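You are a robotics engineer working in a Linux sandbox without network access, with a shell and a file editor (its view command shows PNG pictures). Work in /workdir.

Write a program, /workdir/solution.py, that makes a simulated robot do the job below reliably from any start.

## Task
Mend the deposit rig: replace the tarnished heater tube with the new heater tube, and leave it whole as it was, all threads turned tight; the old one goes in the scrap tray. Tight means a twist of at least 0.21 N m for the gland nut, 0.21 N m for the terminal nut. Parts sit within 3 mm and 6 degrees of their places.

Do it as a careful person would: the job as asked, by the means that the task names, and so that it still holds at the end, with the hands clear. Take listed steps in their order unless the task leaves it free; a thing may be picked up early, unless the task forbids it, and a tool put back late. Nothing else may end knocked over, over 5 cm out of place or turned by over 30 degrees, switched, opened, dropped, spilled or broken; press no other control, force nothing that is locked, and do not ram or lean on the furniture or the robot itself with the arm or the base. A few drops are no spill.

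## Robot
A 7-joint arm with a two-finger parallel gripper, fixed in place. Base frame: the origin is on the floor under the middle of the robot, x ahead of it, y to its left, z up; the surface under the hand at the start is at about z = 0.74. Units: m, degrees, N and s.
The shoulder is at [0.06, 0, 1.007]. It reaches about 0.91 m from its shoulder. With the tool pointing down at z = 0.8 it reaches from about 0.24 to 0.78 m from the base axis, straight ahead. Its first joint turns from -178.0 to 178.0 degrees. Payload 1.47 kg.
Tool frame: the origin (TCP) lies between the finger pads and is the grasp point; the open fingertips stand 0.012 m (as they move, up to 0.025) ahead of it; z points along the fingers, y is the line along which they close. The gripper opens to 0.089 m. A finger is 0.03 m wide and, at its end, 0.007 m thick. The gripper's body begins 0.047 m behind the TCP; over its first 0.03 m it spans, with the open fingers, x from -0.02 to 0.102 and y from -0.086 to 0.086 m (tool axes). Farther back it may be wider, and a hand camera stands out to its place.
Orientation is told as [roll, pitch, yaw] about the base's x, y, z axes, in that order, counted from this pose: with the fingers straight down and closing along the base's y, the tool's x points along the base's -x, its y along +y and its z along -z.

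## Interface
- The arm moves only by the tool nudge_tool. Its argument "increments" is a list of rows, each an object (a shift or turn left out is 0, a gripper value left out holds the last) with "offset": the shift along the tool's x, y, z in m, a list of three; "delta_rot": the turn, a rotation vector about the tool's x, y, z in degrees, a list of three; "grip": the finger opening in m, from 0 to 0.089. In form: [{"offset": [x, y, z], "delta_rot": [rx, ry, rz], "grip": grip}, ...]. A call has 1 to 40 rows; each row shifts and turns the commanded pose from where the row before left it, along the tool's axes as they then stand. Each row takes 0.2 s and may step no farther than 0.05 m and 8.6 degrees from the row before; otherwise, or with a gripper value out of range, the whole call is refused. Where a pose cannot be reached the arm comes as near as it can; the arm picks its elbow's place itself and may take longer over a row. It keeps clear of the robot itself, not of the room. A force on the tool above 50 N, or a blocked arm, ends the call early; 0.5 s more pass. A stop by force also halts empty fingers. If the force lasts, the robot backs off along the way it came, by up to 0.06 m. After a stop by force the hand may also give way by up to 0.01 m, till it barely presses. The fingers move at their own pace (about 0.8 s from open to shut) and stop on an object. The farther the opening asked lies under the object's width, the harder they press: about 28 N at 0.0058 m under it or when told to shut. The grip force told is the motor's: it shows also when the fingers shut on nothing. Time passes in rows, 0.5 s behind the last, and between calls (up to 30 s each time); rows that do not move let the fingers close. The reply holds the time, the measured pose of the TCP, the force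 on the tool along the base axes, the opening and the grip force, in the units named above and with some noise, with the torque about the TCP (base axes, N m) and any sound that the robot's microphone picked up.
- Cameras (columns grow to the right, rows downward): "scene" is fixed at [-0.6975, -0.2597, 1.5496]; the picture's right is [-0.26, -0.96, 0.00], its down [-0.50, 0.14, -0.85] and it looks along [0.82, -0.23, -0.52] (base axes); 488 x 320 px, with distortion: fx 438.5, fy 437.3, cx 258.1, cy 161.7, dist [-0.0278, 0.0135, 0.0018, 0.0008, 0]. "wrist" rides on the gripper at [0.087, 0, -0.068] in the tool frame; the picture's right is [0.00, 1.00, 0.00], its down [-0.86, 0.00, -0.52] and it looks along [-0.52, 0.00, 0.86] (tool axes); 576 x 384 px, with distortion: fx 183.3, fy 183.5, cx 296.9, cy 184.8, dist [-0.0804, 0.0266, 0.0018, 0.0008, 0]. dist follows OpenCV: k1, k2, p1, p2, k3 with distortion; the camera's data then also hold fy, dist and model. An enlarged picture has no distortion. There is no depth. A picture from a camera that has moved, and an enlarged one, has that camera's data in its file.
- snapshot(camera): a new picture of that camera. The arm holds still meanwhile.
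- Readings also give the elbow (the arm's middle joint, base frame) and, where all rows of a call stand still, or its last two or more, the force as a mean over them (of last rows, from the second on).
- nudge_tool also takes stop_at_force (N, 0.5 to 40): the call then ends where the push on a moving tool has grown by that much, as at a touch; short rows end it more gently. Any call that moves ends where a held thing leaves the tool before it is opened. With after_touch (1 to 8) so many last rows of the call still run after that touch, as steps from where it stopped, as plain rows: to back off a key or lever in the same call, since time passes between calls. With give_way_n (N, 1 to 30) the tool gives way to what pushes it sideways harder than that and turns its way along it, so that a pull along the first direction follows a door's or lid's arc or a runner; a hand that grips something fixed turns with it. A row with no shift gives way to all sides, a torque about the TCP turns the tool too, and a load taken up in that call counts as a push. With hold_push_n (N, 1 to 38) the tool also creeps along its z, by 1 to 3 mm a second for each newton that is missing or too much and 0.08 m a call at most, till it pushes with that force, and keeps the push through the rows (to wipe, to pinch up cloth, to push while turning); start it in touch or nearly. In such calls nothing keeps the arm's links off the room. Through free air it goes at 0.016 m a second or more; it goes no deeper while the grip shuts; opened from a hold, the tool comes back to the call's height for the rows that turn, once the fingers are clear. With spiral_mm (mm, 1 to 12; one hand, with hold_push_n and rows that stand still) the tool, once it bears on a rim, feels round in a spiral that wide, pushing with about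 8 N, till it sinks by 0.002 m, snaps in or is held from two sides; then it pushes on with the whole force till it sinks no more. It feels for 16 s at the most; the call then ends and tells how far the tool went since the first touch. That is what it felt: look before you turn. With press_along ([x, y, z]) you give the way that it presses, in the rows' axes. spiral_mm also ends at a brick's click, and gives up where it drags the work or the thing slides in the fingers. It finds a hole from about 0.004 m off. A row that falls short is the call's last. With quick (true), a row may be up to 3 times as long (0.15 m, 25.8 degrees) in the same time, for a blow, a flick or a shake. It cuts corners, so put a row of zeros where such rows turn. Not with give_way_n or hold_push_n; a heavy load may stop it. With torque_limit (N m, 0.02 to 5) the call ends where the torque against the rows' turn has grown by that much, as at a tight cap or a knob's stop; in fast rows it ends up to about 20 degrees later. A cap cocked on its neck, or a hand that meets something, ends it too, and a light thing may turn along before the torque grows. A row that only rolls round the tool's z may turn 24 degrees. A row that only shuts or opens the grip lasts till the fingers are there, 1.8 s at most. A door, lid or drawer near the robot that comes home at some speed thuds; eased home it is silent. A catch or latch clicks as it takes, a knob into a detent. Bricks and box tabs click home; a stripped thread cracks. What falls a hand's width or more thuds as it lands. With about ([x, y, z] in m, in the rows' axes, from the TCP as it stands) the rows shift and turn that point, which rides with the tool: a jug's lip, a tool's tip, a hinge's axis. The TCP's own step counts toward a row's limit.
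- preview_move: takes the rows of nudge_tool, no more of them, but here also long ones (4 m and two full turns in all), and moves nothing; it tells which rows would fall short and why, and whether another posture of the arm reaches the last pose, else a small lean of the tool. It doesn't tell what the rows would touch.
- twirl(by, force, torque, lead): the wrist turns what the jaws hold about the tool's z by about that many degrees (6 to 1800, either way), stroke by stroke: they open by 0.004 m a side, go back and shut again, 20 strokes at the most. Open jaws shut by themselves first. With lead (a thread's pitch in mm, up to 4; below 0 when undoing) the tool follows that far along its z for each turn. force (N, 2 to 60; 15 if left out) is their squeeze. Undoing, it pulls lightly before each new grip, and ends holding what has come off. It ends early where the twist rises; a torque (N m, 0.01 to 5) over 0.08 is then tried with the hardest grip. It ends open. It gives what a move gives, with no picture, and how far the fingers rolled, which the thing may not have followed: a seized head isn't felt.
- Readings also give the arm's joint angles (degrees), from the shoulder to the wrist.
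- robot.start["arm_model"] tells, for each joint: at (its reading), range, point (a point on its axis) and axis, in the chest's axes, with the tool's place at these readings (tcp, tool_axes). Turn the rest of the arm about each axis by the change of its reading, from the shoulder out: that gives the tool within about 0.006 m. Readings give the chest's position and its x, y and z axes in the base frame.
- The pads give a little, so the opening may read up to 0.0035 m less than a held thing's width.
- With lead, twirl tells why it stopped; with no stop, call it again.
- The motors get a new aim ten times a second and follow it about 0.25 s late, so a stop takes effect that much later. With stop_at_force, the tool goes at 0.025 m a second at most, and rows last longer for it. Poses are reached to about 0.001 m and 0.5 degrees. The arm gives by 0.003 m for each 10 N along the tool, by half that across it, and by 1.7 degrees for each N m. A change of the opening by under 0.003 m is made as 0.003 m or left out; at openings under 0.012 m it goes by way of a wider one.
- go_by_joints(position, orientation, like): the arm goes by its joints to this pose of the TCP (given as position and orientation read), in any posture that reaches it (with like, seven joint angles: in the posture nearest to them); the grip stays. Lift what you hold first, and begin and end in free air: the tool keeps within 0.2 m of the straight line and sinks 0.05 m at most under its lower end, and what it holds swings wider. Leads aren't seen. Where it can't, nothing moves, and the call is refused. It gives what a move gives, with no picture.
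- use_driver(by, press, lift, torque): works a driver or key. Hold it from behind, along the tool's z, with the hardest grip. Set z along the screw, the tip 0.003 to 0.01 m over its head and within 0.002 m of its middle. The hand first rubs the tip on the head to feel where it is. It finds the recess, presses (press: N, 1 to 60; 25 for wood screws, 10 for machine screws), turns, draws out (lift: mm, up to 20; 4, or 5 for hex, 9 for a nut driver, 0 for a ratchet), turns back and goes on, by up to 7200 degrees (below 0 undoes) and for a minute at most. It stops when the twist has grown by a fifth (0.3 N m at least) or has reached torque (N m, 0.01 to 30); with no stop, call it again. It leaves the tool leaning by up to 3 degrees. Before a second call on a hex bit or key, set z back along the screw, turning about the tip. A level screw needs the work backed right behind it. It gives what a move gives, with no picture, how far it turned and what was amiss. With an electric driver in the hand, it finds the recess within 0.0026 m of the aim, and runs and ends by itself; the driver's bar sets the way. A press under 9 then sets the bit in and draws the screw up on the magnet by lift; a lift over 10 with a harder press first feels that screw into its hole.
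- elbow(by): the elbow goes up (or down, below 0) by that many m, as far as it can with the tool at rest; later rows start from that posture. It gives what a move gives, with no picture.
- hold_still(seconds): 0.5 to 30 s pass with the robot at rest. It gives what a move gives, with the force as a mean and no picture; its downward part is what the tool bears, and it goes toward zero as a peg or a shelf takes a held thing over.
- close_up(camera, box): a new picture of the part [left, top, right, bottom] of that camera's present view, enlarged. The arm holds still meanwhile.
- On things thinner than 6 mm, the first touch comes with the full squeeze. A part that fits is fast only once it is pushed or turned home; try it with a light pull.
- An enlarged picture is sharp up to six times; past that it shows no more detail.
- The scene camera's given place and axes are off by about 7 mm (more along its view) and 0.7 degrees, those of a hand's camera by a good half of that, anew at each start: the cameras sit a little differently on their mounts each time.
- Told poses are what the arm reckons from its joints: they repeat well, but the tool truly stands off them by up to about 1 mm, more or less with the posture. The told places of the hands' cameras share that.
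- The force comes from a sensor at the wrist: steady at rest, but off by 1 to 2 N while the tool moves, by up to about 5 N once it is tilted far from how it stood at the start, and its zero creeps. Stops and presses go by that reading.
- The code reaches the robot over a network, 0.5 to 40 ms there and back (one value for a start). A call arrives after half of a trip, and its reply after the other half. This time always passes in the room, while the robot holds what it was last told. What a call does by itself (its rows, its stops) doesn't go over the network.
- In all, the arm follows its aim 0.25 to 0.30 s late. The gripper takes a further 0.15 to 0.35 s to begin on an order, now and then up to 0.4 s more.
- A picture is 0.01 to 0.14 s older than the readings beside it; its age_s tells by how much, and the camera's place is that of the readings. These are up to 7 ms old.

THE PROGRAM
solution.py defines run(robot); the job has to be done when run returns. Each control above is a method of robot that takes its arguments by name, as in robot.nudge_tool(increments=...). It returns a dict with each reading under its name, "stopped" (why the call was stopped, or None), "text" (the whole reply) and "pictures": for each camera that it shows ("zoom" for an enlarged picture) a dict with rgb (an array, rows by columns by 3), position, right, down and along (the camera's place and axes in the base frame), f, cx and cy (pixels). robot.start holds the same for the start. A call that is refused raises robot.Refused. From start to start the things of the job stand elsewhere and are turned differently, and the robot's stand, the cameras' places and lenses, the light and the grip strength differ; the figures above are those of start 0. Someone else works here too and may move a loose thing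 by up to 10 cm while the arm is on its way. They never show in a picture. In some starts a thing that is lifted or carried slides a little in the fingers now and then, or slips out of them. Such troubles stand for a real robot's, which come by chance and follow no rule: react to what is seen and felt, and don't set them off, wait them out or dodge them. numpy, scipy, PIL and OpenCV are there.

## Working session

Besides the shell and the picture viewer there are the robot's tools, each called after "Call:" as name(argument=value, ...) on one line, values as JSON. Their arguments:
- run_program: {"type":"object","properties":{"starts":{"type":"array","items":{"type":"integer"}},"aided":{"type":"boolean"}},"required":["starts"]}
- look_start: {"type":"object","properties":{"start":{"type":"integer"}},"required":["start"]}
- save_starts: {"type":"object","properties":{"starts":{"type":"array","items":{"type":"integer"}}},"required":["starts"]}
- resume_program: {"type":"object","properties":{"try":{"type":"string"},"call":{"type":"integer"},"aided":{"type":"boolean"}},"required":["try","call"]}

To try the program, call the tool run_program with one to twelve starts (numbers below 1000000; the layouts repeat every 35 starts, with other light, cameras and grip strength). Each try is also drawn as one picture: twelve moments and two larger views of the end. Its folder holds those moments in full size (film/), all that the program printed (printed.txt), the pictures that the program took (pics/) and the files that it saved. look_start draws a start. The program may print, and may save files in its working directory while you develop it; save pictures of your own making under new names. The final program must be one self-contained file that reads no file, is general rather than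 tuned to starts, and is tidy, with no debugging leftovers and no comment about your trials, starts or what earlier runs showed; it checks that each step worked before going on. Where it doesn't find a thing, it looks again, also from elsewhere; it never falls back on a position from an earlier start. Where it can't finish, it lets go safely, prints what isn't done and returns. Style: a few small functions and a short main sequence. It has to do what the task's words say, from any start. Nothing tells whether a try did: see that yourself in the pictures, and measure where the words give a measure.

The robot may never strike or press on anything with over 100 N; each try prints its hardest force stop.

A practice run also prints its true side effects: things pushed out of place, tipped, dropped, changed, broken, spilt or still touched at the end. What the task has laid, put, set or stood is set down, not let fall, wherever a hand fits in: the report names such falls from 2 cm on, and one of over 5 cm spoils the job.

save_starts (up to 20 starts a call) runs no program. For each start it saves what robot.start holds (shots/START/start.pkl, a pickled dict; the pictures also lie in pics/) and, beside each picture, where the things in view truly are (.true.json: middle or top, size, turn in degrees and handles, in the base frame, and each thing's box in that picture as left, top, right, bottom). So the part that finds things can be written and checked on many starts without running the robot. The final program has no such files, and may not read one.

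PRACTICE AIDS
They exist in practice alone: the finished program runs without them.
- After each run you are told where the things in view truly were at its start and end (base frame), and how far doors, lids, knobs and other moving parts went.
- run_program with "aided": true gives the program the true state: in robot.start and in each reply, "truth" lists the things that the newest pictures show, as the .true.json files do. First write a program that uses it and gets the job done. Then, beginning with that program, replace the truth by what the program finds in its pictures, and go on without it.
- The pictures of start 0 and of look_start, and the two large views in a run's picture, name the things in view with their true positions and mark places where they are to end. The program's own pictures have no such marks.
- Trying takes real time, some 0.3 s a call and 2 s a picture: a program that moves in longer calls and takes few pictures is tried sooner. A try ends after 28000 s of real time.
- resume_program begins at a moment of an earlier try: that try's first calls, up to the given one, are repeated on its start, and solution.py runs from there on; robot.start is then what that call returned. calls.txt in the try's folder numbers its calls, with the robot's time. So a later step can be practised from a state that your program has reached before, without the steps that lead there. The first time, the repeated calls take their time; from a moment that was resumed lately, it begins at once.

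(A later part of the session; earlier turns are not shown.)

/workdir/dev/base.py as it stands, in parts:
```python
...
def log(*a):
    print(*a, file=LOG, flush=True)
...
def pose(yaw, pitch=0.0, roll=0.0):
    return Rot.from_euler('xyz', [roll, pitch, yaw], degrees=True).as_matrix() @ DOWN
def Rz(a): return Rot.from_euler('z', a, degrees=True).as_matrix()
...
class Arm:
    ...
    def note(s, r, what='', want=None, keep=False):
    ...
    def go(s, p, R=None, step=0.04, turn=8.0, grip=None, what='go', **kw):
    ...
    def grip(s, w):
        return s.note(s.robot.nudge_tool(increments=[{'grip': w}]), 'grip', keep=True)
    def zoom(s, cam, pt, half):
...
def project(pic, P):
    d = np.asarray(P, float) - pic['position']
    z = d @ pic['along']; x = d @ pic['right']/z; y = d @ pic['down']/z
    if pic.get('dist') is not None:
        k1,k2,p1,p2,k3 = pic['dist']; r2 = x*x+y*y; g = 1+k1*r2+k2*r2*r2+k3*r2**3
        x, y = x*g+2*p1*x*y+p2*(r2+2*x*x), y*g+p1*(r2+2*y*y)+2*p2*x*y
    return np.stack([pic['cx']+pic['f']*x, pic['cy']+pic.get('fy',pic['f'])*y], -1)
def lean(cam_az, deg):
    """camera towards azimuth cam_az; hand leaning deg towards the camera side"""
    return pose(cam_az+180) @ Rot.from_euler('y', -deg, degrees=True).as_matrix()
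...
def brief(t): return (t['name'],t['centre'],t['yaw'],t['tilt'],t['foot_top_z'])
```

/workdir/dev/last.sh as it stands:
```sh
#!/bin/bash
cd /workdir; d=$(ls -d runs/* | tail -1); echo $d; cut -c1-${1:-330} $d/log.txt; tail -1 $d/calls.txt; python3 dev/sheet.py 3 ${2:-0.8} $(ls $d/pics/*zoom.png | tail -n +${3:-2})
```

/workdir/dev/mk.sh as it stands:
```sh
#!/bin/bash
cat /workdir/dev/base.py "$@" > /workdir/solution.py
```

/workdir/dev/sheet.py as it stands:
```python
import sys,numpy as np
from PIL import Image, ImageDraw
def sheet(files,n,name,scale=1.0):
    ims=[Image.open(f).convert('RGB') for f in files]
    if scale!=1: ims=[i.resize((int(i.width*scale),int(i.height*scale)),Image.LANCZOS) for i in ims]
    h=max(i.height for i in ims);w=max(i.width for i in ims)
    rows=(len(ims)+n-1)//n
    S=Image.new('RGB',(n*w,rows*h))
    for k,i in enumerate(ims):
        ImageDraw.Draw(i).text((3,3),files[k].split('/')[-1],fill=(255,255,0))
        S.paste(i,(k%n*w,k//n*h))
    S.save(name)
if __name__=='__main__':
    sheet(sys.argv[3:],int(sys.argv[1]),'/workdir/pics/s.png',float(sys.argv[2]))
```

```bash
cd /workdir; dev/last.sh 500 0.6 2| grep -v "^go"  
```

```text
runs/014_start3
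start t 561.2 p [0.6101, 0.0706, 0.8932] o [0.0, 0.2, 179.9] F [0.0, -0.5, 0.7] T [0.04, 0.01, 0.02] w 0.0149 21.0 q7 22.6  5.92 times; it has an f, cx and cy of its own
grip t 562.3 p [0.6101, 0.0703, 0.8934] o [-0.4, -0.1, 179.9] F [0.0, -0.3, 0.4] T [0.02, 0.01, 0.01] w 0.03 0.1 q7 22.2  mean force: [-0.04, -0.37, 0.43]
grip t 569.3 p [0.46, 0.0205, 0.7724] o [-0.1, -0.1, 179.9] F [-0.1, -0.5, 0.0] T [0.04, -0.02, 0.01] w 0.03 27.5 q7 18.0  mean force: [-0.25, -0.38, 0.08]
('gland nut', [0.61, 0.069, 0.936], 1.0, 0, [0.924, 0.949])
insert t 580.3 p [0.6099, 0.0704, 0.8932] o [-0.1, 0.0, 180.0] F [-0.4, -0.3, 0.3] T [0.03, -0.04, 0.03] w 0.03 27.3 q7 24.3 STOP stopped in row 33: the force on the tool changed by as much as was asked 
('gland nut', [0.61, 0.07, 0.873], 2.0, 0, [0.861, 0.886])
twirl t 644.8 p [0.6097, 0.0706, 0.8894] o [0.5, 0.3, 40.0] F [-0.1, -0.3, 0.4] T [0.03, -0.02, 0.01] w 0.0452 0.2 q7 144.9  mean force: [-0.12, -0.38, 0.31] | fingers rolled: 1040.0 | strokes: 7
('gland nut', [0.61, 0.07, 0.869], 42.0, 0, [0.857, 0.882])
twirl t 691.3 p [0.6103, 0.0709, 0.8885] o [-0.5, -0.9, -144.7] F [0.0, -0.4, 0.2] T [0.05, 0.0, 0.0] w 0.0459 0.0 q7 -24.6 STOP the twist at the wrist rose to the torque asked for mean force: [-0.01, -0.44, 0.22] | fingers rolled: 422.0 | strokes: 5
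('gland nut', [0.61, 0.07, 0.867], -7.0, 0, [0.855, 0.88])
236 691.3 s close_up
```

```bash
cd /workdir
cat > dev/e12.py <<'EOF'
def run(robot):
    a = Arm(robot)
    T = a.truth
    g = np.array([0.61,0.07,0.867]); t = np.array([0.665,0.07,0.908])
    R=pose(180)
    a.go([g[0],g[1],0.888], R)
    a.grip(0.0)
    for i in range(12):
        r=a.note(robot.nudge_tool(increments=[{'delta_rot':[0,0,1.0]},{},{}]),'twist')
        if abs(r['wrist_torque'][2])>0.26: break
    a.zoom('wrist', a.p-[0,0,0.02], 40); log(brief(T['gland nut']))
    a.grip(0.045)
    a.go([g[0],g[1],0.97], R)
    b=np.array([0.461,-0.201])
    a.go([b[0],b[1],0.97], R, grip=0.04)
    a.go([b[0],b[1],0.8], R, step=0.03)
    a.go([b[0],b[1],0.767], R, step=0.03)
    a.grip(0.012)
    a.go([b[0],b[1],0.97], R)
    a.go([t[0],t[1],0.97], R)
    a.go([t[0],t[1],0.948], R)
    a.zoom('wrist', a.p-[0,0,0.03], 70); log(brief(T['bus bar']))
    a.go([t[0],t[1],0.91], R, step=0.002, stop_at_force=4, what='insert')
    a.zoom('wrist', a.p-[0,0,0.02], 70); log(brief(T['bus bar']))
    a.grip(0.04)
    a.go([t[0],t[1],0.97], R)
    b=np.array([0.481,-0.061])
    a.go([b[0],b[1],0.97], R, grip=0.045)
    a.go([b[0],b[1],0.8], R, step=0.03)
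    a.go([b[0],b[1],0.768], R, step=0.03)
    a.grip(0.02)
    a.go([b[0],b[1],0.97], R)
    a.go([t[0],t[1],0.97], R)
    a.go([t[0],t[1],0.948], R)
    a.zoom('wrist', a.p-[0,0,0.03], 40); log(brief(T['terminal nut']))
    a.go([t[0],t[1],0.92], R, step=0.002, stop_at_force=4, what='insert')
    a.zoom('wrist', a.p-[0,0,0.02], 40); log(brief(T['terminal nut']))
    for i in range(5):
        r=a.note(robot.twirl(by=1800, force=20, lead=1.25, torque=0.3),'twirl')
        a.zoom('wrist', a.p-[0,0,0.02], 40); log(brief(T['terminal nut']),brief(T['bus bar']))
        if r['stopped']: break
    a.go(a.p+[0,0,0.08])
EOF
dev/mk.sh dev/e12.py
```

```text
(no output)
```

Call:
resume_program(try="014_start3", call=236, aided=true)

```text
start 3: the program ran to its end; ended at 895 s after 45 calls; force stops 0; side effects: none; picture: runs/015_start3/film.png
truly, at the start (base frame, m): new heater tube middle [0.536, 0.196, 0.824], turned -72.0 degrees; bus bar middle [0.665, 0.07, 0.895], turned 0.0 degrees; gland nut middle [0.61, 0.07, 0.867], turned 0.0 degrees; terminal nut middle [0.665, 0.07, 0.908], turned 0.0 degrees; tray top [0.65, -0.18, 0.744], turned -90.0 degrees
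truly, at the end (base frame, m): new heater tube middle [0.61, 0.07, 0.835], turned -165.0 degrees; bus bar middle [0.665, 0.07, 0.895], turned 0.0 degrees; gland nut middle [0.61, 0.07, 0.867], turned -7.0 degrees; terminal nut middle [0.665, 0.07, 0.908], turned 177.0 degrees; tarnished heater tube middle [0.653, -0.188, 0.747], turned 0.0 degrees; tray top [0.65, -0.18, 0.744], turned -90.0 degrees; heater tube holder middle [0.529, 0.219, 0.762], turned -72.0 degrees; leaflet middle [0.957, 0.095, 0.873], turned -103.0 degrees; scrap tray middle [0.65, -0.18, 0.751], turned -90.0 degrees
```

```bash
cd /workdir; dev/last.sh 300 0.6 2| grep -v "^go" | sed 's/mean force: [^]]*\]//' 
```

```text
runs/015_start3
start t 691.3 p [0.6102, 0.0706, 0.8881] o [-0.5, -0.9, -144.7] F [0.1, -0.4, 0.2] T [0.03, 0.01, 0.0] w 0.0459 0.1 q7 -24.6  4.70 times; it has an f, cx and cy of its own
grip t 694.7 p [0.6101, 0.0705, 0.8886] o [-0.2, 0.1, 179.7] F [-0.1, 0.6, 0.4] T [0.1, 0.01, -0.04] w 0.0297 27.9 q7 9.2  
twist t 695.9 p [0.6101, 0.0705, 0.8886] o [-0.2, 0.2, 179.1] F [0.1, 0.2, 0.3] T [-0.08, -0.01, 0.2] w 0.0297 28.1 q7 9.7  
twist t 697.0 p [0.6102, 0.0705, 0.8885] o [-0.1, 0.2, 178.2] F [0.0, -0.3, 0.4] T [0.02, -0.01, 0.25] w 0.0297 28.2 q7 10.6  
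twist t 698.2 p [0.6102, 0.0705, 0.8885] o [-0.1, 0.2, 177.4] F [0.1, -0.3, 0.3] T [0.07, 0.01, 0.28] w 0.03 27.7 q7 11.5  
('gland nut', [0.61, 0.07, 0.867], -7.0, 0, [0.855, 0.88])
grip t 699.6 p [0.6102, 0.0705, 0.8885] o [-0.1, 0.2, 176.9] F [0.0, -0.1, 0.4] T [-0.01, 0.0, 0.01] w 0.0452 0.0 q7 12.0  
grip t 706.9 p [0.4604, -0.1999, 0.7673] o [0.0, 0.0, 179.9] F [-0.2, -0.1, 0.6] T [0.0, -0.07, 0.0] w 0.0221 26.1 q7 -30.1  
('bus bar', [0.667, 0.069, 0.926], 0.0, 0, [0.921, 0.931])
insert t 713.7 p [0.6651, 0.07, 0.9411] o [0.0, -0.2, 179.9] F [-0.2, 0.1, -1.7] T [0.03, 0.04, 0.01] w 0.0221 26.3 q7 7.8 STOP stopped in row 6: the force on the tool changed by as much as was asked 
('bus bar', [0.666, 0.069, 0.919], 0.0, 0, [0.914, 0.924])
grip t 715.0 p [0.6652, 0.0699, 0.9413] o [0.0, -0.1, 179.9] F [0.2, -0.2, 0.3] T [0.01, 0.02, 0.01] w 0.0396 0.0 q7 7.8  
grip t 722.9 p [0.4811, -0.06, 0.7684] o [0.0, -0.2, 179.9] F [0.0, 0.0, 0.5] T [-0.01, 0.01, 0.0] w 0.0281 22.1 q7 -8.7  
('terminal nut', [0.666, 0.069, 0.929], 0.0, 0, [0.92, 0.937])
insert t 731.4 p [0.6655, 0.07, 0.9416] o [0.0, -0.2, 179.9] F [0.4, 0.1, 0.2] T [-0.03, 0.05, 0.0] w 0.0281 21.6 q7 7.9 STOP stopped in row 7: the force on the tool changed by as much as was asked 
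('terminal nut', [0.665, 0.07, 0.922], 0.0, 0, [0.913, 0.93])
twirl t 795.0 p [0.6642, 0.0703, 0.9375] o [0.3, 0.1, 19.1] F [0.2, 0.0, 0.4] T [-0.02, 0.03, 0.0] w 0.0422 0.1 q7 160.0   | fingers rolled: 1060.0 | strokes: 7
('terminal nut', [0.665, 0.07, 0.913], -1.0, 0, [0.904, 0.921]) ('bus bar', [0.665, 0.07, 0.895], 0.0, 0, [0.89, 0.9])
twirl t 856.6 p [0.6651, 0.0708, 0.9347] o [-0.2, -0.8, 18.3] F [0.1, 0.1, 0.4] T [-0.05, 0.0, 0.01] w 0.0393 0.0 q7 160.8   | fingers rolled: 900.0 | strokes: 6
('terminal nut', [0.665, 0.07, 0.91], 176.0, 0, [0.901, 0.918]) ('bus bar', [0.665, 0.07, 0.895], 0.0, 0, [0.89, 0.9])
twirl t 893.9 p [0.6643, 0.0703, 0.9334] o [-0.6, -0.3, 65.4] F [0.1, -0.1, 0.6] T [-0.01, 0.0, 0.01] w 0.0393 0.1 q7 116.3 STOP the twist at the wrist rose to the torque asked for  | fingers rolled: 323.0 | strokes: 4
('terminal nut', [0.665, 0.07, 0.908], 177.0, 0, [0.9, 0.917]) ('bus bar', [0.665, 0.07, 0.895], 0.0, 0, [0.89, 0.9])
281 895.1 s nudge_tool
```

```bash
cd /workdir
python3 - <<'EOF'
import pickle,numpy as np,sys,os
os.chdir('/workdir/dev'); sys.path.insert(0,'.')
from base import *
for i in range(0,20,4):
    s=pickle.load(open(f'../shots/{i}/start.pkl','rb')); w=s['pictures']['wrist']
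    R=np.array(s['arm_model']['tool_axes']).T
    print(i, np.round(R.T@(w['position']-s['position']),4), np.round(R.T@w['right'],4), np.round(R.T@w['along'],4), w['f'],w['fy'],w['cx'],w['cy'],w['dist'], list(w))
# table corners from start 3 scene
s=pickle.load(open('../shots/7/start.pkl','rb')); w=s['pictures']['wrist']
def ray(p,u,v,z):
    x=cv2.undistortPoints(np.array([[[u,v]]],float),np.array([[p['f'],0,p['cx']],[0,p['fy'],p['cy']],[0,0,1]]),np.array(p['dist']))[0,0]
    d=p['right']*x[0]+p['down']*x[1]+p['along']; return p['position']+d*(z-p['position'][2])/d[2]
print(ray(w,288,14,0.74)-[0.51,0.27,0])
s=pickle.load(open('../shots/2/start.pkl','rb')); w=s['pictures']['scene']
for uv in ((86,137),(265,67),(478,318),(487,190)): print(ray(w,*uv,0.74)-[0.51,-0.33,0])
s=pickle.load(open('../shots/1/start.pkl','rb')); w=s['pictures']['scene']
for uv in ((446,172),(245,86)): print(Rz(-45)@(ray(w,*uv,0.74)-[0.346,0.516,0]))
EOF
cat >> dev/base.py <<'EOF'
SHOTS=[]
def shot(a, tag, pt, size):
    """close-up of a ball of that radius round pt"""
    w0=a.robot.start['pictures'].get('wrist') or a.lens
    cam=dict(w0); M=a.M
    cam['position']=a.m+M@[0.087,0,-0.068]; cam['right']=M@[0,1,0]; cam['down']=M@[-0.857,0,-0.516]; cam['along']=M@[-0.516,0,0.857]
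    u,v=project(cam,[pt])[0]; half=max(32,cam['f']*size/((np.array(pt)-cam['position'])@cam['along'])); hx=half*1.5
    u=min(max(u,hx),576-hx); v=min(max(v,half),384-half)
    r=a.robot.close_up(camera='wrist', box=[int(u-hx),int(v-half),int(u+hx),int(v+half)])
    for t in r.get('truth', []) or []: a.truth[t['name']] = t
    SHOTS.append(dict(tag=tag,pic=r['pictures']['zoom'],p=r['position'],o=r['orientation'],truth=dict(a.truth)))
    pickle.dump(SHOTS,open('shots.pkl','wb'))
EOF
cat > dev/e13.py <<'EOF'
def run(robot):
    a = Arm(robot)
    g = np.array([0.61,0.07,0.867]); t = np.array([0.665,0.07,0.908])
    a.note(robot.go_by_joints(position=[0.55,0.05,1.1], orientation=[0,0,180], like=[0,0,0,90,0,90,0]),'joints')
    for yaw,z in ((180,0.96),(90,0.96),(90,1.04),(180,1.04),(270,1.04),(270,0.96)):
        a.go([t[0],t[1],z],pose(yaw))
        shot(a,'rig',t,0.025); shot(a,'rigwide',t,0.07)
    a.go([t[0],t[1],1.0],pose(270))
    for pt in (t,g+[0,0,0.015]):
        R=lean(-90,60)
        a.go(pt-R[:,2]*0.05+[0,0,0.015],R)
        shot(a,'side',pt,0.02); shot(a,'sidewide',pt,0.06)
    a.go(a.p+[0,0,0.1])
EOF
dev/mk.sh dev/e13.py
```

```text
0 [ 0.0863  0.0004 -0.0679] [-2.e-03  1.e+00  2.e-04] [-0.5154 -0.0012  0.857 ] 183.3 183.5 296.9 184.8 [-0.0804  0.0266  0.0018  0.0008  0.    ] ['position', 'right', 'down', 'along', 'f', 'cx', 'cy', 'fy', 'dist', 'model', 'age_s', 'rgb']
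4 [ 0.0869 -0.0007 -0.068 ] [9.e-04 1.e+00 9.e-04] [-5.175e-01 -3.000e-04  8.556e-01] 183.3 183.5 296.9 184.8 [-0.0804  0.0266  0.0018  0.0008  0.    ] ['position', 'right', 'down', 'along', 'f', 'cx', 'cy', 'fy', 'dist', 'model', 'age_s', 'rgb']
8 [ 0.0866  0.0003 -0.0683] [ 1.e-04  1.e+00 -6.e-04] [-5.163e-01  6.000e-04  8.564e-01] 183.3 183.5 296.9 184.8 [-0.0804  0.0266  0.0018  0.0008  0.    ] ['position', 'right', 'down', 'along', 'f', 'cx', 'cy', 'fy', 'dist', 'model', 'age_s', 'rgb']
12 [ 0.087   0.0002 -0.0681] [3.e-04 1.e+00 3.e-04] [-5.167e-01 -1.000e-04  8.561e-01] 183.3 183.5 296.9 184.8 [-0.0804  0.0266  0.0018  0.0008  0.    ] ['position', 'right', 'down', 'along', 'f', 'cx', 'cy', 'fy', 'dist', 'model', 'age_s', 'rgb']
16 [ 0.087  -0.0005 -0.0678] [1.e-04 1.e+00 8.e-04] [-5.162e-01 -6.000e-04  8.565e-01] 183.3 183.5 296.9 184.8 [-0.0804  0.0266  0.0018  0.0008  0.    ] ['position', 'right', 'down', 'along', 'f', 'cx', 'cy', 'fy', 'dist', 'model', 'age_s', 'rgb']
[-0.32767011 -0.03957732  0.74      ]
[-0.31226761  0.65546327  0.74      ]
[0.57242838 0.67674365 0.74      ]
[ 0.21889816 -0.68176198  0.74      ]
[ 0.66206966 -0.43262546  0.74      ]
[-0.33344958 -0.67086328  0.74      ]
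[ 0.57780347 -0.65723697  0.74      ]
```

Call:
run_program(starts=[3], aided=true)

```text
start 3: the program crashed; ended at 6 s after 3 calls; force stops 0; side effects: none; picture: runs/016_start3/film.png
truly, at the start (base frame, m): new heater tube middle [0.536, 0.196, 0.824], turned -72.0 degrees; bus bar middle [0.665, 0.07, 0.895], turned 0.0 degrees; gland nut middle [0.61, 0.07, 0.867], turned 0.0 degrees; terminal nut middle [0.665, 0.07, 0.908], turned 0.0 degrees; tray top [0.65, -0.18, 0.744], turned -90.0 degrees
truly, at the end (base frame, m): new heater tube middle [0.536, 0.196, 0.824], turned -72.0 degrees; bus bar middle [0.665, 0.07, 0.895], turned 0.0 degrees; gland nut middle [0.61, 0.07, 0.867], turned 0.0 degrees; terminal nut middle [0.665, 0.07, 0.908], turned 0.0 degrees; tarnished heater tube middle [0.61, 0.07, 0.834], turned 0.0 degrees; tray top [0.65, -0.18, 0.744], turned -90.0 degrees; heater tube holder middle [0.529, 0.219, 0.762], turned -72.0 degrees; leaflet middle [0.957, 0.095, 0.873], turned -103.0 degrees; scrap tray middle [0.65, -0.18, 0.751], turned -90.0 degrees
Traceback (most recent call last):
  File "solution.py", line 114, in run
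    shot(a,'rig',t,0.025); shot(a,'rigwide',t,0.07)
    ~~~~^^^^^^^^^^^^^^^^^
  File "solution.py", line 106, in shot
    SHOTS.append(dict(tag=tag,pic=r['pictures']['zoom'],p=r['position'],o=r['orientation'],truth=dict(a.truth)))
                                                          ~^^^^^^^^^^^^
KeyError: 'position'
```

```bash
cd /workdir; mkdir -p data; cp $(ls -d runs/* | tail -1)/shots.pkl data/s3_rig.pkl; cat > dev/e14.py <<'EOF'
def run(robot):
    a = Arm(robot); a.lens=robot.snapshot(camera='wrist')['pictures']['wrist']
    g = np.array([0.61,0.07,0.865]); t = np.array([0.665,0.07,0.908])
    a.go([0.6,-0.05,1.0],pose(180),grip=0.06)
    for tag,pt,h in (('neck',g,0.96),('stud',t,0.96),('tube',np.array([0.536,0.196,0.9]),0.96)):
        for yaw in (100,180,260):
            a.go([pt[0],pt[1],h],pose(yaw)); shot(a,tag,pt,0.02)
            if tag=='tube': shot(a,'tubewide',pt-[0,0,0.06],0.07)
    a.go([0.6,0.07,1.0],pose(270))
    for tag,pt in (('studside',t),('neckside',g)):
        R=lean(-90,60)
        a.go(pt-R[:,2]*0.05+[0,0,0.015],R)
        shot(a,tag,pt,0.02)
    a.go(a.p+[0,0,0.12])
    pt=np.array([0.536,0.196,0.85]); R=lean(-135,60)
    a.go(pt-R[:,2]*0.09+[0,0,0.12],R)
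    a.go(pt-R[:,2]*0.09+[0,0,0.015],R)
    shot(a,'tubeside',pt,0.07)
    a.go(a.p+[0,0,0.12])
    for tag,pt,sz in (('bush',[0.461,0.089,0.75],0.02),('gland',[0.46,0.02,0.753],0.025),('nut',[0.481,-0.061,0.75],0.025),('bar',[0.461,-0.201,0.75],0.06)):
        a.go([pt[0],pt[1],0.97],pose(260))
        for yaw in (260,100):
            a.go([pt[0],pt[1],0.97],pose(180))
            a.go([pt[0],pt[1],0.97],pose(yaw))
            a.go([pt[0],pt[1],0.81],pose(yaw)); shot(a,tag,pt,sz)
            a.go([pt[0],pt[1],0.97],pose(yaw))
EOF
dev/mk.sh dev/e14.py
```

```text
cp: cannot stat 'runs/016_start3/shots.pkl': No such file or directory
```

Call:
resume_program(try="010_start3", call=170, aided=true)

```text
start 3: the program crashed; ended at 514 s after 4 calls; force stops 0; side effects: none; picture: runs/017_start3/film.png
truly, at the start (base frame, m): new heater tube middle [0.536, 0.196, 0.824], turned -72.0 degrees; bus bar middle [0.665, 0.07, 0.895], turned 0.0 degrees; gland nut middle [0.61, 0.07, 0.867], turned 0.0 degrees; terminal nut middle [0.665, 0.07, 0.908], turned 0.0 degrees; tray top [0.65, -0.18, 0.744], turned -90.0 degrees
truly, at the end (base frame, m): new heater tube middle [0.536, 0.196, 0.824], turned -72.0 degrees; insulator bush middle [0.461, 0.089, 0.748], turned -1.0 degrees; bus bar middle [0.461, -0.201, 0.745], turned 0.0 degrees; gland nut middle [0.46, 0.02, 0.753], turned 1.0 degrees; terminal nut middle [0.481, -0.061, 0.748], turned 0.0 degrees; tarnished heater tube middle [0.653, -0.188, 0.747], turned 0.0 degrees; tray top [0.65, -0.18, 0.744], turned -90.0 degrees; heater tube holder middle [0.529, 0.219, 0.762], turned -72.0 degrees; scrap tray middle [0.65, -0.18, 0.751], turned -90.0 degrees; leaflet middle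 [0.957, 0.095, 0.873], turned -103.0 degrees
Traceback (most recent call last):
  File "solution.py", line 114, in run
    a.go([pt[0],pt[1],h],pose(yaw)); shot(a,tag,pt,0.02)
                                     ~~~~^^^^^^^^^^^^^^^
  File "solution.py", line 106, in shot
    SHOTS.append(dict(tag=tag,pic=r['pictures']['zoom'],p=r['position'],o=r['orientation'],truth=dict(a.truth)))
                                                          ~^^^^^^^^^^^^
KeyError: 'position'
```

```bash
cd /workdir; cp $(ls -d runs/* | tail -1)/shots.pkl data/s3_parts.pkl; python3 - <<'EOF'
import pickle,numpy as np
from PIL import Image
A=pickle.load(open('data/s3_rig.pkl','rb'));B=pickle.load(open('data/s3_parts.pkl','rb'))
print([s['tag'] for s in A],[s['tag'] for s in B])
sel=[s for s in A if s['tag']=='side']+[s for s in B if s['tag'].endswith('side')]+[A[0]]
S=np.vstack([np.hstack([s['pic']['rgb'][:384,:576] for s in sel[i:i+3]]) for i in (0,3)])
Image.fromarray(S).save('pics/s.png')
EOF
```

```text
cp: cannot stat 'runs/017_start3/shots.pkl': No such file or directory
Traceback (most recent call last):
  File "<stdin>", line 3, in <module>
FileNotFoundError: [Errno 2] No such file or directory: 'data/s3_rig.pkl'
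```

View /workdir/pics/s.png

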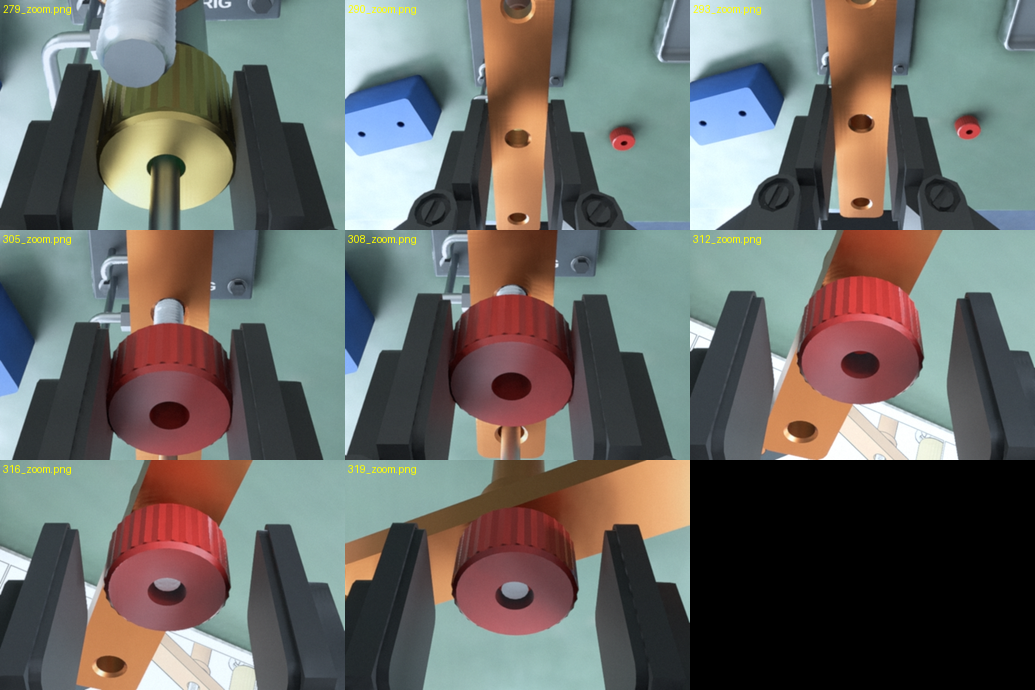

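```bash
cd /workdir; sed -i "s/p=r\['position'\],o=r\['orientation'\]/p=a.m,R=a.M/" dev/base.py; dev/mk.sh dev/e13.py
```

```text
(no output)
```

Call:
run_program(starts=[3], aided=true)

```text
start 3: the program crashed; ended at 23 s after 21 calls; force stops 0; side effects: none; picture: runs/018_start3/film.png
truly, at the start (base frame, m): new heater tube middle [0.536, 0.196, 0.824], turned -72.0 degrees; bus bar middle [0.665, 0.07, 0.895], turned 0.0 degrees; gland nut middle [0.61, 0.07, 0.867], turned 0.0 degrees; terminal nut middle [0.665, 0.07, 0.908], turned 0.0 degrees; tray top [0.65, -0.18, 0.744], turned -90.0 degrees
truly, at the end (base frame, m): new heater tube middle [0.536, 0.196, 0.824], turned -72.0 degrees; bus bar middle [0.665, 0.07, 0.895], turned 0.0 degrees; gland nut middle [0.61, 0.07, 0.867], turned 0.0 degrees; terminal nut middle [0.665, 0.07, 0.908], turned 0.0 degrees; tarnished heater tube middle [0.61, 0.07, 0.834], turned 0.0 degrees; tray top [0.65, -0.18, 0.744], turned -90.0 degrees; heater tube holder middle [0.529, 0.219, 0.762], turned -72.0 degrees; leaflet middle [0.957, 0.095, 0.873], turned -103.0 degrees; scrap tray middle [0.65, -0.18, 0.751], turned -90.0 degrees
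Traceback (most recent call last):
  File "solution.py", line 118, in run
    a.go(pt-R[:,2]*0.05+[0,0,0.015],R)
    ~~~~^^^^^^^^^^^^^^^^^^^^^^^^^^^^^^
  File "solution.py", line 64, in go
    if 'out of reach' in r['text']: raise RuntimeError('reach')
                                    ^^^^^^^^^^^^^^^^^^^^^^^^^^^
RuntimeError: reach
```

```bash
cd /workdir; cp $(ls -d runs/* | tail -1)/shots.pkl data/s3_rig.pkl; dev/mk.sh dev/e14.py
```

```text
(no output)
```

Call:
resume_program(try="010_start3", call=170, aided=true)

```text
start 3: the program crashed; ended at 546 s after 25 calls; force stops 0; side effects: none; picture: runs/019_start3/film.png
truly, at the start (base frame, m): new heater tube middle [0.536, 0.196, 0.824], turned -72.0 degrees; bus bar middle [0.665, 0.07, 0.895], turned 0.0 degrees; gland nut middle [0.61, 0.07, 0.867], turned 0.0 degrees; terminal nut middle [0.665, 0.07, 0.908], turned 0.0 degrees; tray top [0.65, -0.18, 0.744], turned -90.0 degrees
truly, at the end (base frame, m): new heater tube middle [0.536, 0.196, 0.824], turned -72.0 degrees; insulator bush middle [0.461, 0.089, 0.748], turned -1.0 degrees; bus bar middle [0.461, -0.201, 0.745], turned 0.0 degrees; gland nut middle [0.46, 0.02, 0.753], turned 1.0 degrees; terminal nut middle [0.481, -0.061, 0.748], turned 0.0 degrees; tarnished heater tube middle [0.653, -0.188, 0.747], turned 0.0 degrees; tray top [0.65, -0.18, 0.744], turned -90.0 degrees; heater tube holder middle [0.529, 0.219, 0.762], turned -72.0 degrees; scrap tray middle [0.65, -0.18, 0.751], turned -90.0 degrees; leaflet middle [0.957, 0.095, 0.873], turned -103.0 degrees
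Traceback (most recent call last):
  File "solution.py", line 119, in run
    a.go(pt-R[:,2]*0.05+[0,0,0.015],R)
    ~~~~^^^^^^^^^^^^^^^^^^^^^^^^^^^^^^
  File "solution.py", line 64, in go
    if 'out of reach' in r['text']: raise RuntimeError('reach')
                                    ^^^^^^^^^^^^^^^^^^^^^^^^^^^
RuntimeError: reach
```

```bash
cd /workdir; cp $(ls -d runs/* | tail -1)/shots.pkl data/s3_parts.pkl; python3 - <<'EOF'
import pickle,numpy as np
from PIL import Image
A=pickle.load(open('data/s3_rig.pkl','rb'));B=pickle.load(open('data/s3_parts.pkl','rb'))
print([s['tag'] for s in A],[s['tag'] for s in B])
for s in (A+B)[::4]: print(np.round(s['R'].T@(s['pic']['position']-s['p']),4), np.round(s['R'].T@s['pic']['along'],4), s['pic']['rgb'].shape)
sel=[s for s in A if s['tag']=='side']+[s for s in B if s['tag'].endswith('side')]+[A[0]]
S=np.vstack([np.hstack([s['pic']['rgb'][:384,:576] for s in sel[i:i+3]]) for i in (0,3)])
Image.fromarray(S).save('pics/s.png')
EOF
```

```text
['rig', 'rigwide', 'rig', 'rigwide', 'rig', 'rigwide', 'rig', 'rigwide', 'rig', 'rigwide', 'rig', 'rigwide'] ['neck', 'neck', 'neck', 'stud', 'stud', 'stud', 'tube', 'tubewide', 'tube', 'tubewide', 'tube', 'tubewide']
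[ 0.086   0.     -0.0683] [-5.161e-01 -6.000e-04  8.566e-01] (384, 576, 3)
[ 0.0868  0.0007 -0.0682] [-0.5173 -0.0009  0.8558] (384, 576, 3)
[ 0.0863 -0.0002 -0.0682] [-5.174e-01 -4.000e-04  8.558e-01] (384, 576, 3)
[ 0.0863  0.0008 -0.0681] [-0.5164 -0.001   0.8563] (384, 576, 3)
[ 0.0859  0.     -0.0682] [-5.169e-01 -2.000e-04  8.560e-01] (384, 576, 3)
[ 0.0861 -0.0001 -0.0683] [-5.165e-01 -1.000e-04  8.563e-01] (384, 576, 3)Traceback (most recent call last):
  File "<stdin>", line 7, in <module>
    return _nx.concatenate(arrs, 1, dtype=dtype, casting=casting)
           ~~~~~~~~~~~~~~~^^^^^^^^^^^^^^^^^^^^^^^^^^^^^^^^^^^^^^^
ValueError: need at least one array to concatenate
```

View /workdir/pics/s.png

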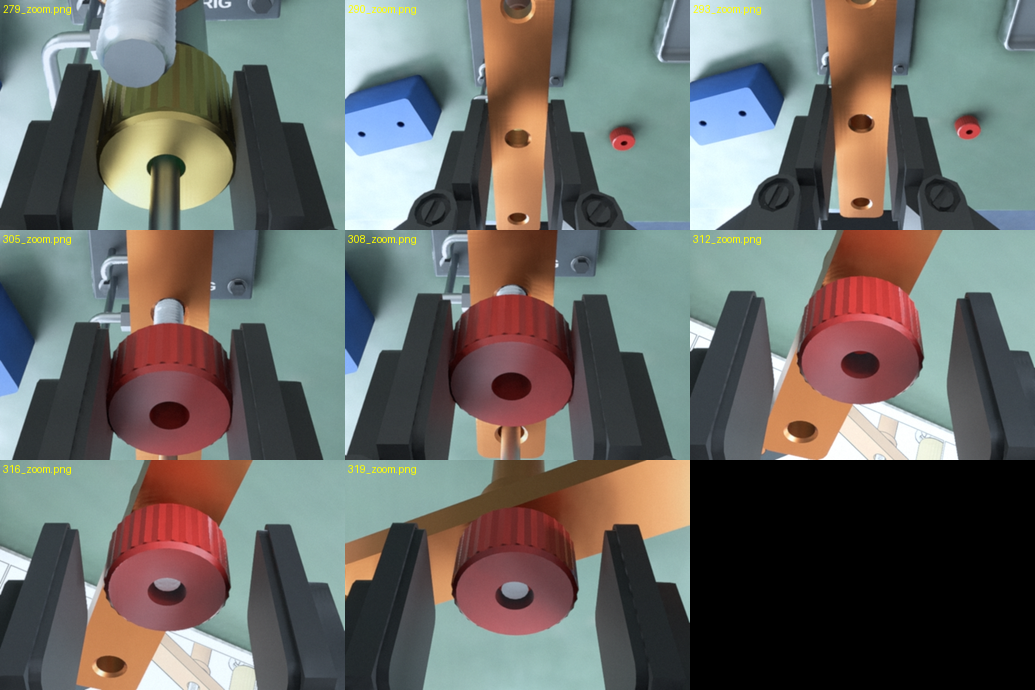

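```bash
cd /workdir; python3 - <<'EOF'
import pickle,numpy as np
A=pickle.load(open('data/s3_rig.pkl','rb'))
for s in A: print(s['p'], s['pic']['position'], np.round(s['R'].T@(s['pic']['position']-s['p']),4), np.round(s['R'].T@s['pic']['along'],4),np.round(s['R'].T@s['pic']['right'],4))
EOF
tail -2 runs/018_start3/log.txt | cut -c1-400
sed -i "s/R=lean(-90,60)/R=lean(-125,60)/; s/a.go(\[t\[0\],t\[1\],1.0\],pose(270))/a.go([t[0],t[1],1.0],pose(180)); a.go([t[0],t[1],1.0],pose(80))/; s/a.go(\[0.6,0.07,1.0\],pose(270))/a.go([0.6,0.07,1.0],pose(180)); a.go([0.6,0.07,1.0],pose(80))/" dev/e13.py dev/e14.py
sed -i "s/^    w0=a.robot.start/    a.note(a.robot.hold_still(seconds=0.5),'hold',keep=True)\n    w0=a.robot.start/" dev/base.py; dev/mk.sh dev/e13.py
```

```text
[0.664  0.0704 0.9606] [0.7501 0.0702 1.0287] [ 0.086   0.     -0.0683] [-5.161e-01 -6.000e-04  8.566e-01] [-1.1e-03  1.0e+00  2.0e-04]
[0.664  0.0704 0.9606] [0.7501 0.0702 1.0287] [ 0.086   0.     -0.0683] [-5.161e-01 -6.000e-04  8.566e-01] [-1.1e-03  1.0e+00  1.0e-04]
[0.6645 0.07   0.961 ] [ 0.664  -0.0168  1.0289] [ 0.0867  0.0005 -0.0681] [-0.5175 -0.0016  0.8557] [-1.7e-03  1.0e+00  8.0e-04]
[0.6645 0.07   0.961 ] [ 0.664  -0.0168  1.0289] [ 0.0867  0.0005 -0.0681] [-0.5175 -0.0018  0.8557] [-2.2e-03  1.0e+00  7.0e-04]
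[0.6644 0.07   1.039 ] [ 0.6637 -0.0169  1.107 ] [ 0.0868  0.0007 -0.0682] [-0.5173 -0.0009  0.8558] [-1.e-04  1.e+00  9.e-04]
[0.6644 0.07   1.039 ] [ 0.6637 -0.017   1.1071] [ 0.0869  0.0007 -0.0683] [-0.5173 -0.0011  0.8557] [-2.0e-04  1.0e+00  1.1e-03]
[0.6644 0.0704 1.0391] [0.7505 0.0699 1.1075] [ 0.0862  0.0002 -0.0683] [-5.169e-01  2.000e-04  8.560e-01] [ 1.e-04  1.e+00 -2.e-04]
[0.6644 0.0704 1.0391] [0.7505 0.0699 1.1075] [ 0.0862  0.0002 -0.0683] [-5.169e-01  2.000e-04  8.560e-01] [ 1.e-04  1.e+00 -2.e-04]
[0.6647 0.0697 1.0389] [0.6641 0.1561 1.1069] [ 0.0863 -0.0002 -0.0682] [-5.174e-01 -4.000e-04  8.558e-01] [-1.5e-03  1.0e+00 -5.0e-04]
[0.6647 0.0697 1.0389] [0.6641 0.156  1.107 ] [ 0.0862 -0.0002 -0.0683] [-5.173e-01 -4.000e-04  8.558e-01] [-1.8e-03  1.0e+00 -7.0e-04]
[0.6646 0.0698 0.9601] [0.6641 0.1566 1.0281] [ 0.0867 -0.0003 -0.0682] [-5.178e-01 -3.000e-04  8.555e-01] [-8.e-04  1.e+00 -2.e-04]
[0.6646 0.0698 0.9601] [0.6641 0.1566 1.0281] [ 0.0867 -0.0003 -0.0682] [-5.177e-01 -3.000e-04  8.555e-01] [-8.e-04  1.e+00 -2.e-04]
go t 19.3 p [0.6648, 0.0701, 0.9989] o [0.1, -0.1, -90.0] F [-0.2, -0.1, -0.1] T [0.02, -0.03, 0.0] w 0.0888 0.0 q7 -79.3  
go t 22.8 p [0.6622, 0.0555, 0.9817] o [0.1, -19.4, -148.2] F [-0.2, -0.3, -0.5] T [0.01, 0.0, 0.0] w 0.0888 0.0 q7 -25.4  out of reach, approached as far as the arm can: row 11 (row 11: the arm is stretched; short by 0.002 m and 6.0 degrees)
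```

Call:
run_program(starts=[3], aided=true)

```text
start 3: the program ran to its end; ended at 45 s after 44 calls; force stops 0; side effects: none; picture: runs/020_start3/film.png
truly, at the start (base frame, m): new heater tube middle [0.536, 0.196, 0.824], turned -72.0 degrees; bus bar middle [0.665, 0.07, 0.895], turned 0.0 degrees; gland nut middle [0.61, 0.07, 0.867], turned 0.0 degrees; terminal nut middle [0.665, 0.07, 0.908], turned 0.0 degrees; tray top [0.65, -0.18, 0.744], turned -90.0 degrees
truly, at the end (base frame, m): new heater tube middle [0.536, 0.196, 0.824], turned -72.0 degrees; bus bar middle [0.665, 0.07, 0.895], turned 0.0 degrees; gland nut middle [0.61, 0.07, 0.867], turned 0.0 degrees; terminal nut middle [0.665, 0.07, 0.908], turned 0.0 degrees; tarnished heater tube middle [0.61, 0.07, 0.834], turned 0.0 degrees; tray top [0.65, -0.18, 0.744], turned -90.0 degrees; heater tube holder middle [0.529, 0.219, 0.762], turned -72.0 degrees; scrap tray middle [0.65, -0.18, 0.751], turned -90.0 degrees; leaflet middle [0.957, 0.095, 0.873], turned -103.0 degrees
```

```bash
cd /workdir; cp $(ls -d runs/* | tail -1)/shots.pkl data/s3_rig.pkl; dev/mk.sh dev/e14.py
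```

```text
(no output)
```

Call:
resume_program(try="010_start3", call=170, aided=true)

```text
start 3: the program ran to its end; ended at 671 s after 101 calls; force stops 0; side effects: none; picture: runs/021_start3/film.png
truly, at the start (base frame, m): new heater tube middle [0.536, 0.196, 0.824], turned -72.0 degrees; bus bar middle [0.665, 0.07, 0.895], turned 0.0 degrees; gland nut middle [0.61, 0.07, 0.867], turned 0.0 degrees; terminal nut middle [0.665, 0.07, 0.908], turned 0.0 degrees; tray top [0.65, -0.18, 0.744], turned -90.0 degrees
truly, at the end (base frame, m): new heater tube middle [0.536, 0.196, 0.824], turned -72.0 degrees; insulator bush middle [0.461, 0.089, 0.748], turned -1.0 degrees; bus bar middle [0.461, -0.201, 0.745], turned 0.0 degrees; gland nut middle [0.46, 0.02, 0.753], turned 1.0 degrees; terminal nut middle [0.481, -0.061, 0.748], turned 0.0 degrees; tarnished heater tube middle [0.653, -0.188, 0.747], turned 0.0 degrees; tray top [0.65, -0.18, 0.744], turned -90.0 degrees; scrap tray middle [0.65, -0.18, 0.751], turned -90.0 degrees
```

```bash
cd /workdir; cp $(ls -d runs/* | tail -1)/shots.pkl data/s3_parts.pkl; python3 - <<'EOF'
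import pickle,numpy as np
from PIL import Image
A=pickle.load(open('data/s3_rig.pkl','rb'));B=pickle.load(open('data/s3_parts.pkl','rb'))
print([s['tag'] for s in A],[s['tag'] for s in B])
for s in (A+B)[::3]: print(np.round(s['R'].T@(s['pic']['position']-s['p']),4), np.round(s['R'].T@s['pic']['along'],4))
sel=[s for s in A if s['tag']=='side']+[s for s in B if s['tag'].endswith('side')]+[A[0]]
S=np.vstack([np.hstack([s['pic']['rgb'][:384,:576] for s in sel[i:i+3]]) for i in (0,3)])
Image.fromarray(S).save('pics/s2.png')
EOF
```

```text
['rig', 'rigwide', 'rig', 'rigwide', 'rig', 'rigwide', 'rig', 'rigwide', 'rig', 'rigwide', 'rig', 'rigwide', 'side', 'sidewide', 'side', 'sidewide'] ['neck', 'neck', 'neck', 'stud', 'stud', 'stud', 'tube', 'tubewide', 'tube', 'tubewide', 'tube', 'tubewide', 'studside', 'neckside', 'tubeside', 'bush', 'bush', 'gland', 'gland', 'nut', 'nut', 'bar', 'bar']
[ 0.0861  0.0002 -0.0684] [-5.164e-01 -6.000e-04  8.563e-01]
[ 0.0866  0.0006 -0.068 ] [-0.5162 -0.0011  0.8565]
[ 0.0859  0.0002 -0.0679] [-0.5167 -0.001   0.8562]
[ 0.0863 -0.0004 -0.068 ] [-5.171e-01 -2.000e-04  8.559e-01]
[ 0.0862  0.0001 -0.0681] [-5.169e-01  6.000e-04  8.561e-01]
[ 0.0865  0.0004 -0.0682] [-5.168e-01 -6.000e-04  8.560e-01]
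[ 0.0865 -0.0008 -0.0681] [-0.5174  0.      0.8557]
[ 0.0866 -0.0006 -0.0684] [-5.177e-01 -2.000e-04  8.555e-01]
[ 0.0859 -0.0002 -0.068 ] [-5.172e-01  1.000e-04  8.559e-01]
[ 0.0867 -0.0004 -0.0681] [-5.174e-01  1.000e-04  8.558e-01]
[ 0.0862  0.0001 -0.0681] [-0.5178 -0.001   0.8555]
[ 0.0862 -0.0003 -0.0681] [-0.5179 -0.0014  0.8555]
[ 0.0867  0.0004 -0.0682] [-5.172e-01 -1.000e-04  8.558e-01]
```

View /workdir/pics/s2.png

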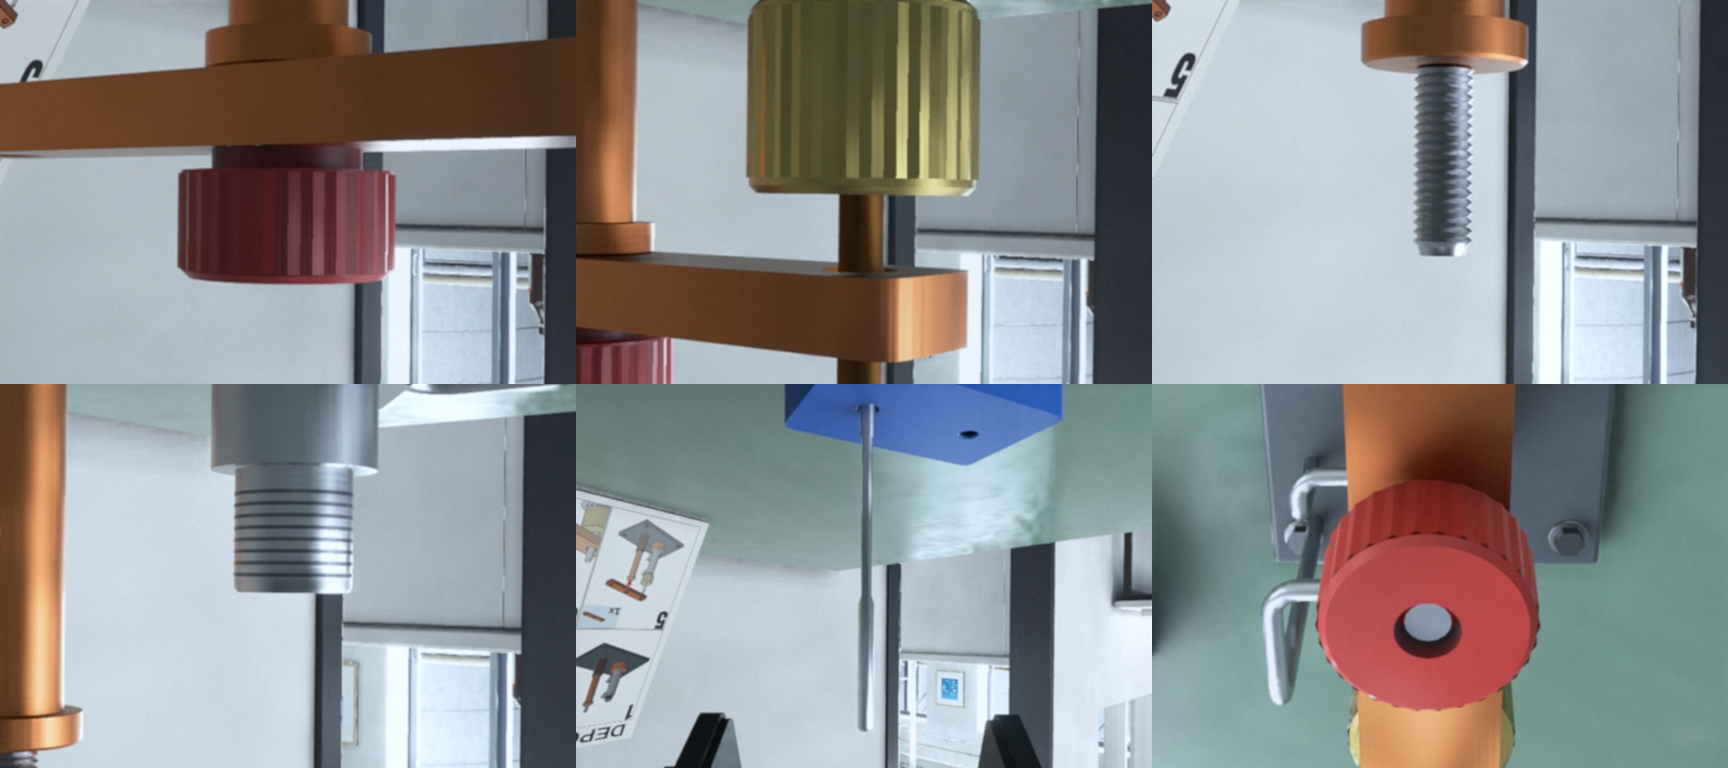

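```bash
cd /workdir; python3 - <<'EOF'
import pickle,numpy as np
from PIL import Image
B=pickle.load(open('data/s3_parts.pkl','rb'))
sel=[B[i] for i in (0,3,6,15,17,21)]
S=np.vstack([np.hstack([s['pic']['rgb'][:384,:576] for s in sel[i:i+3]]) for i in (0,3)])
Image.fromarray(S).save('pics/s.png')
EOF
```

```text
(no output)
```

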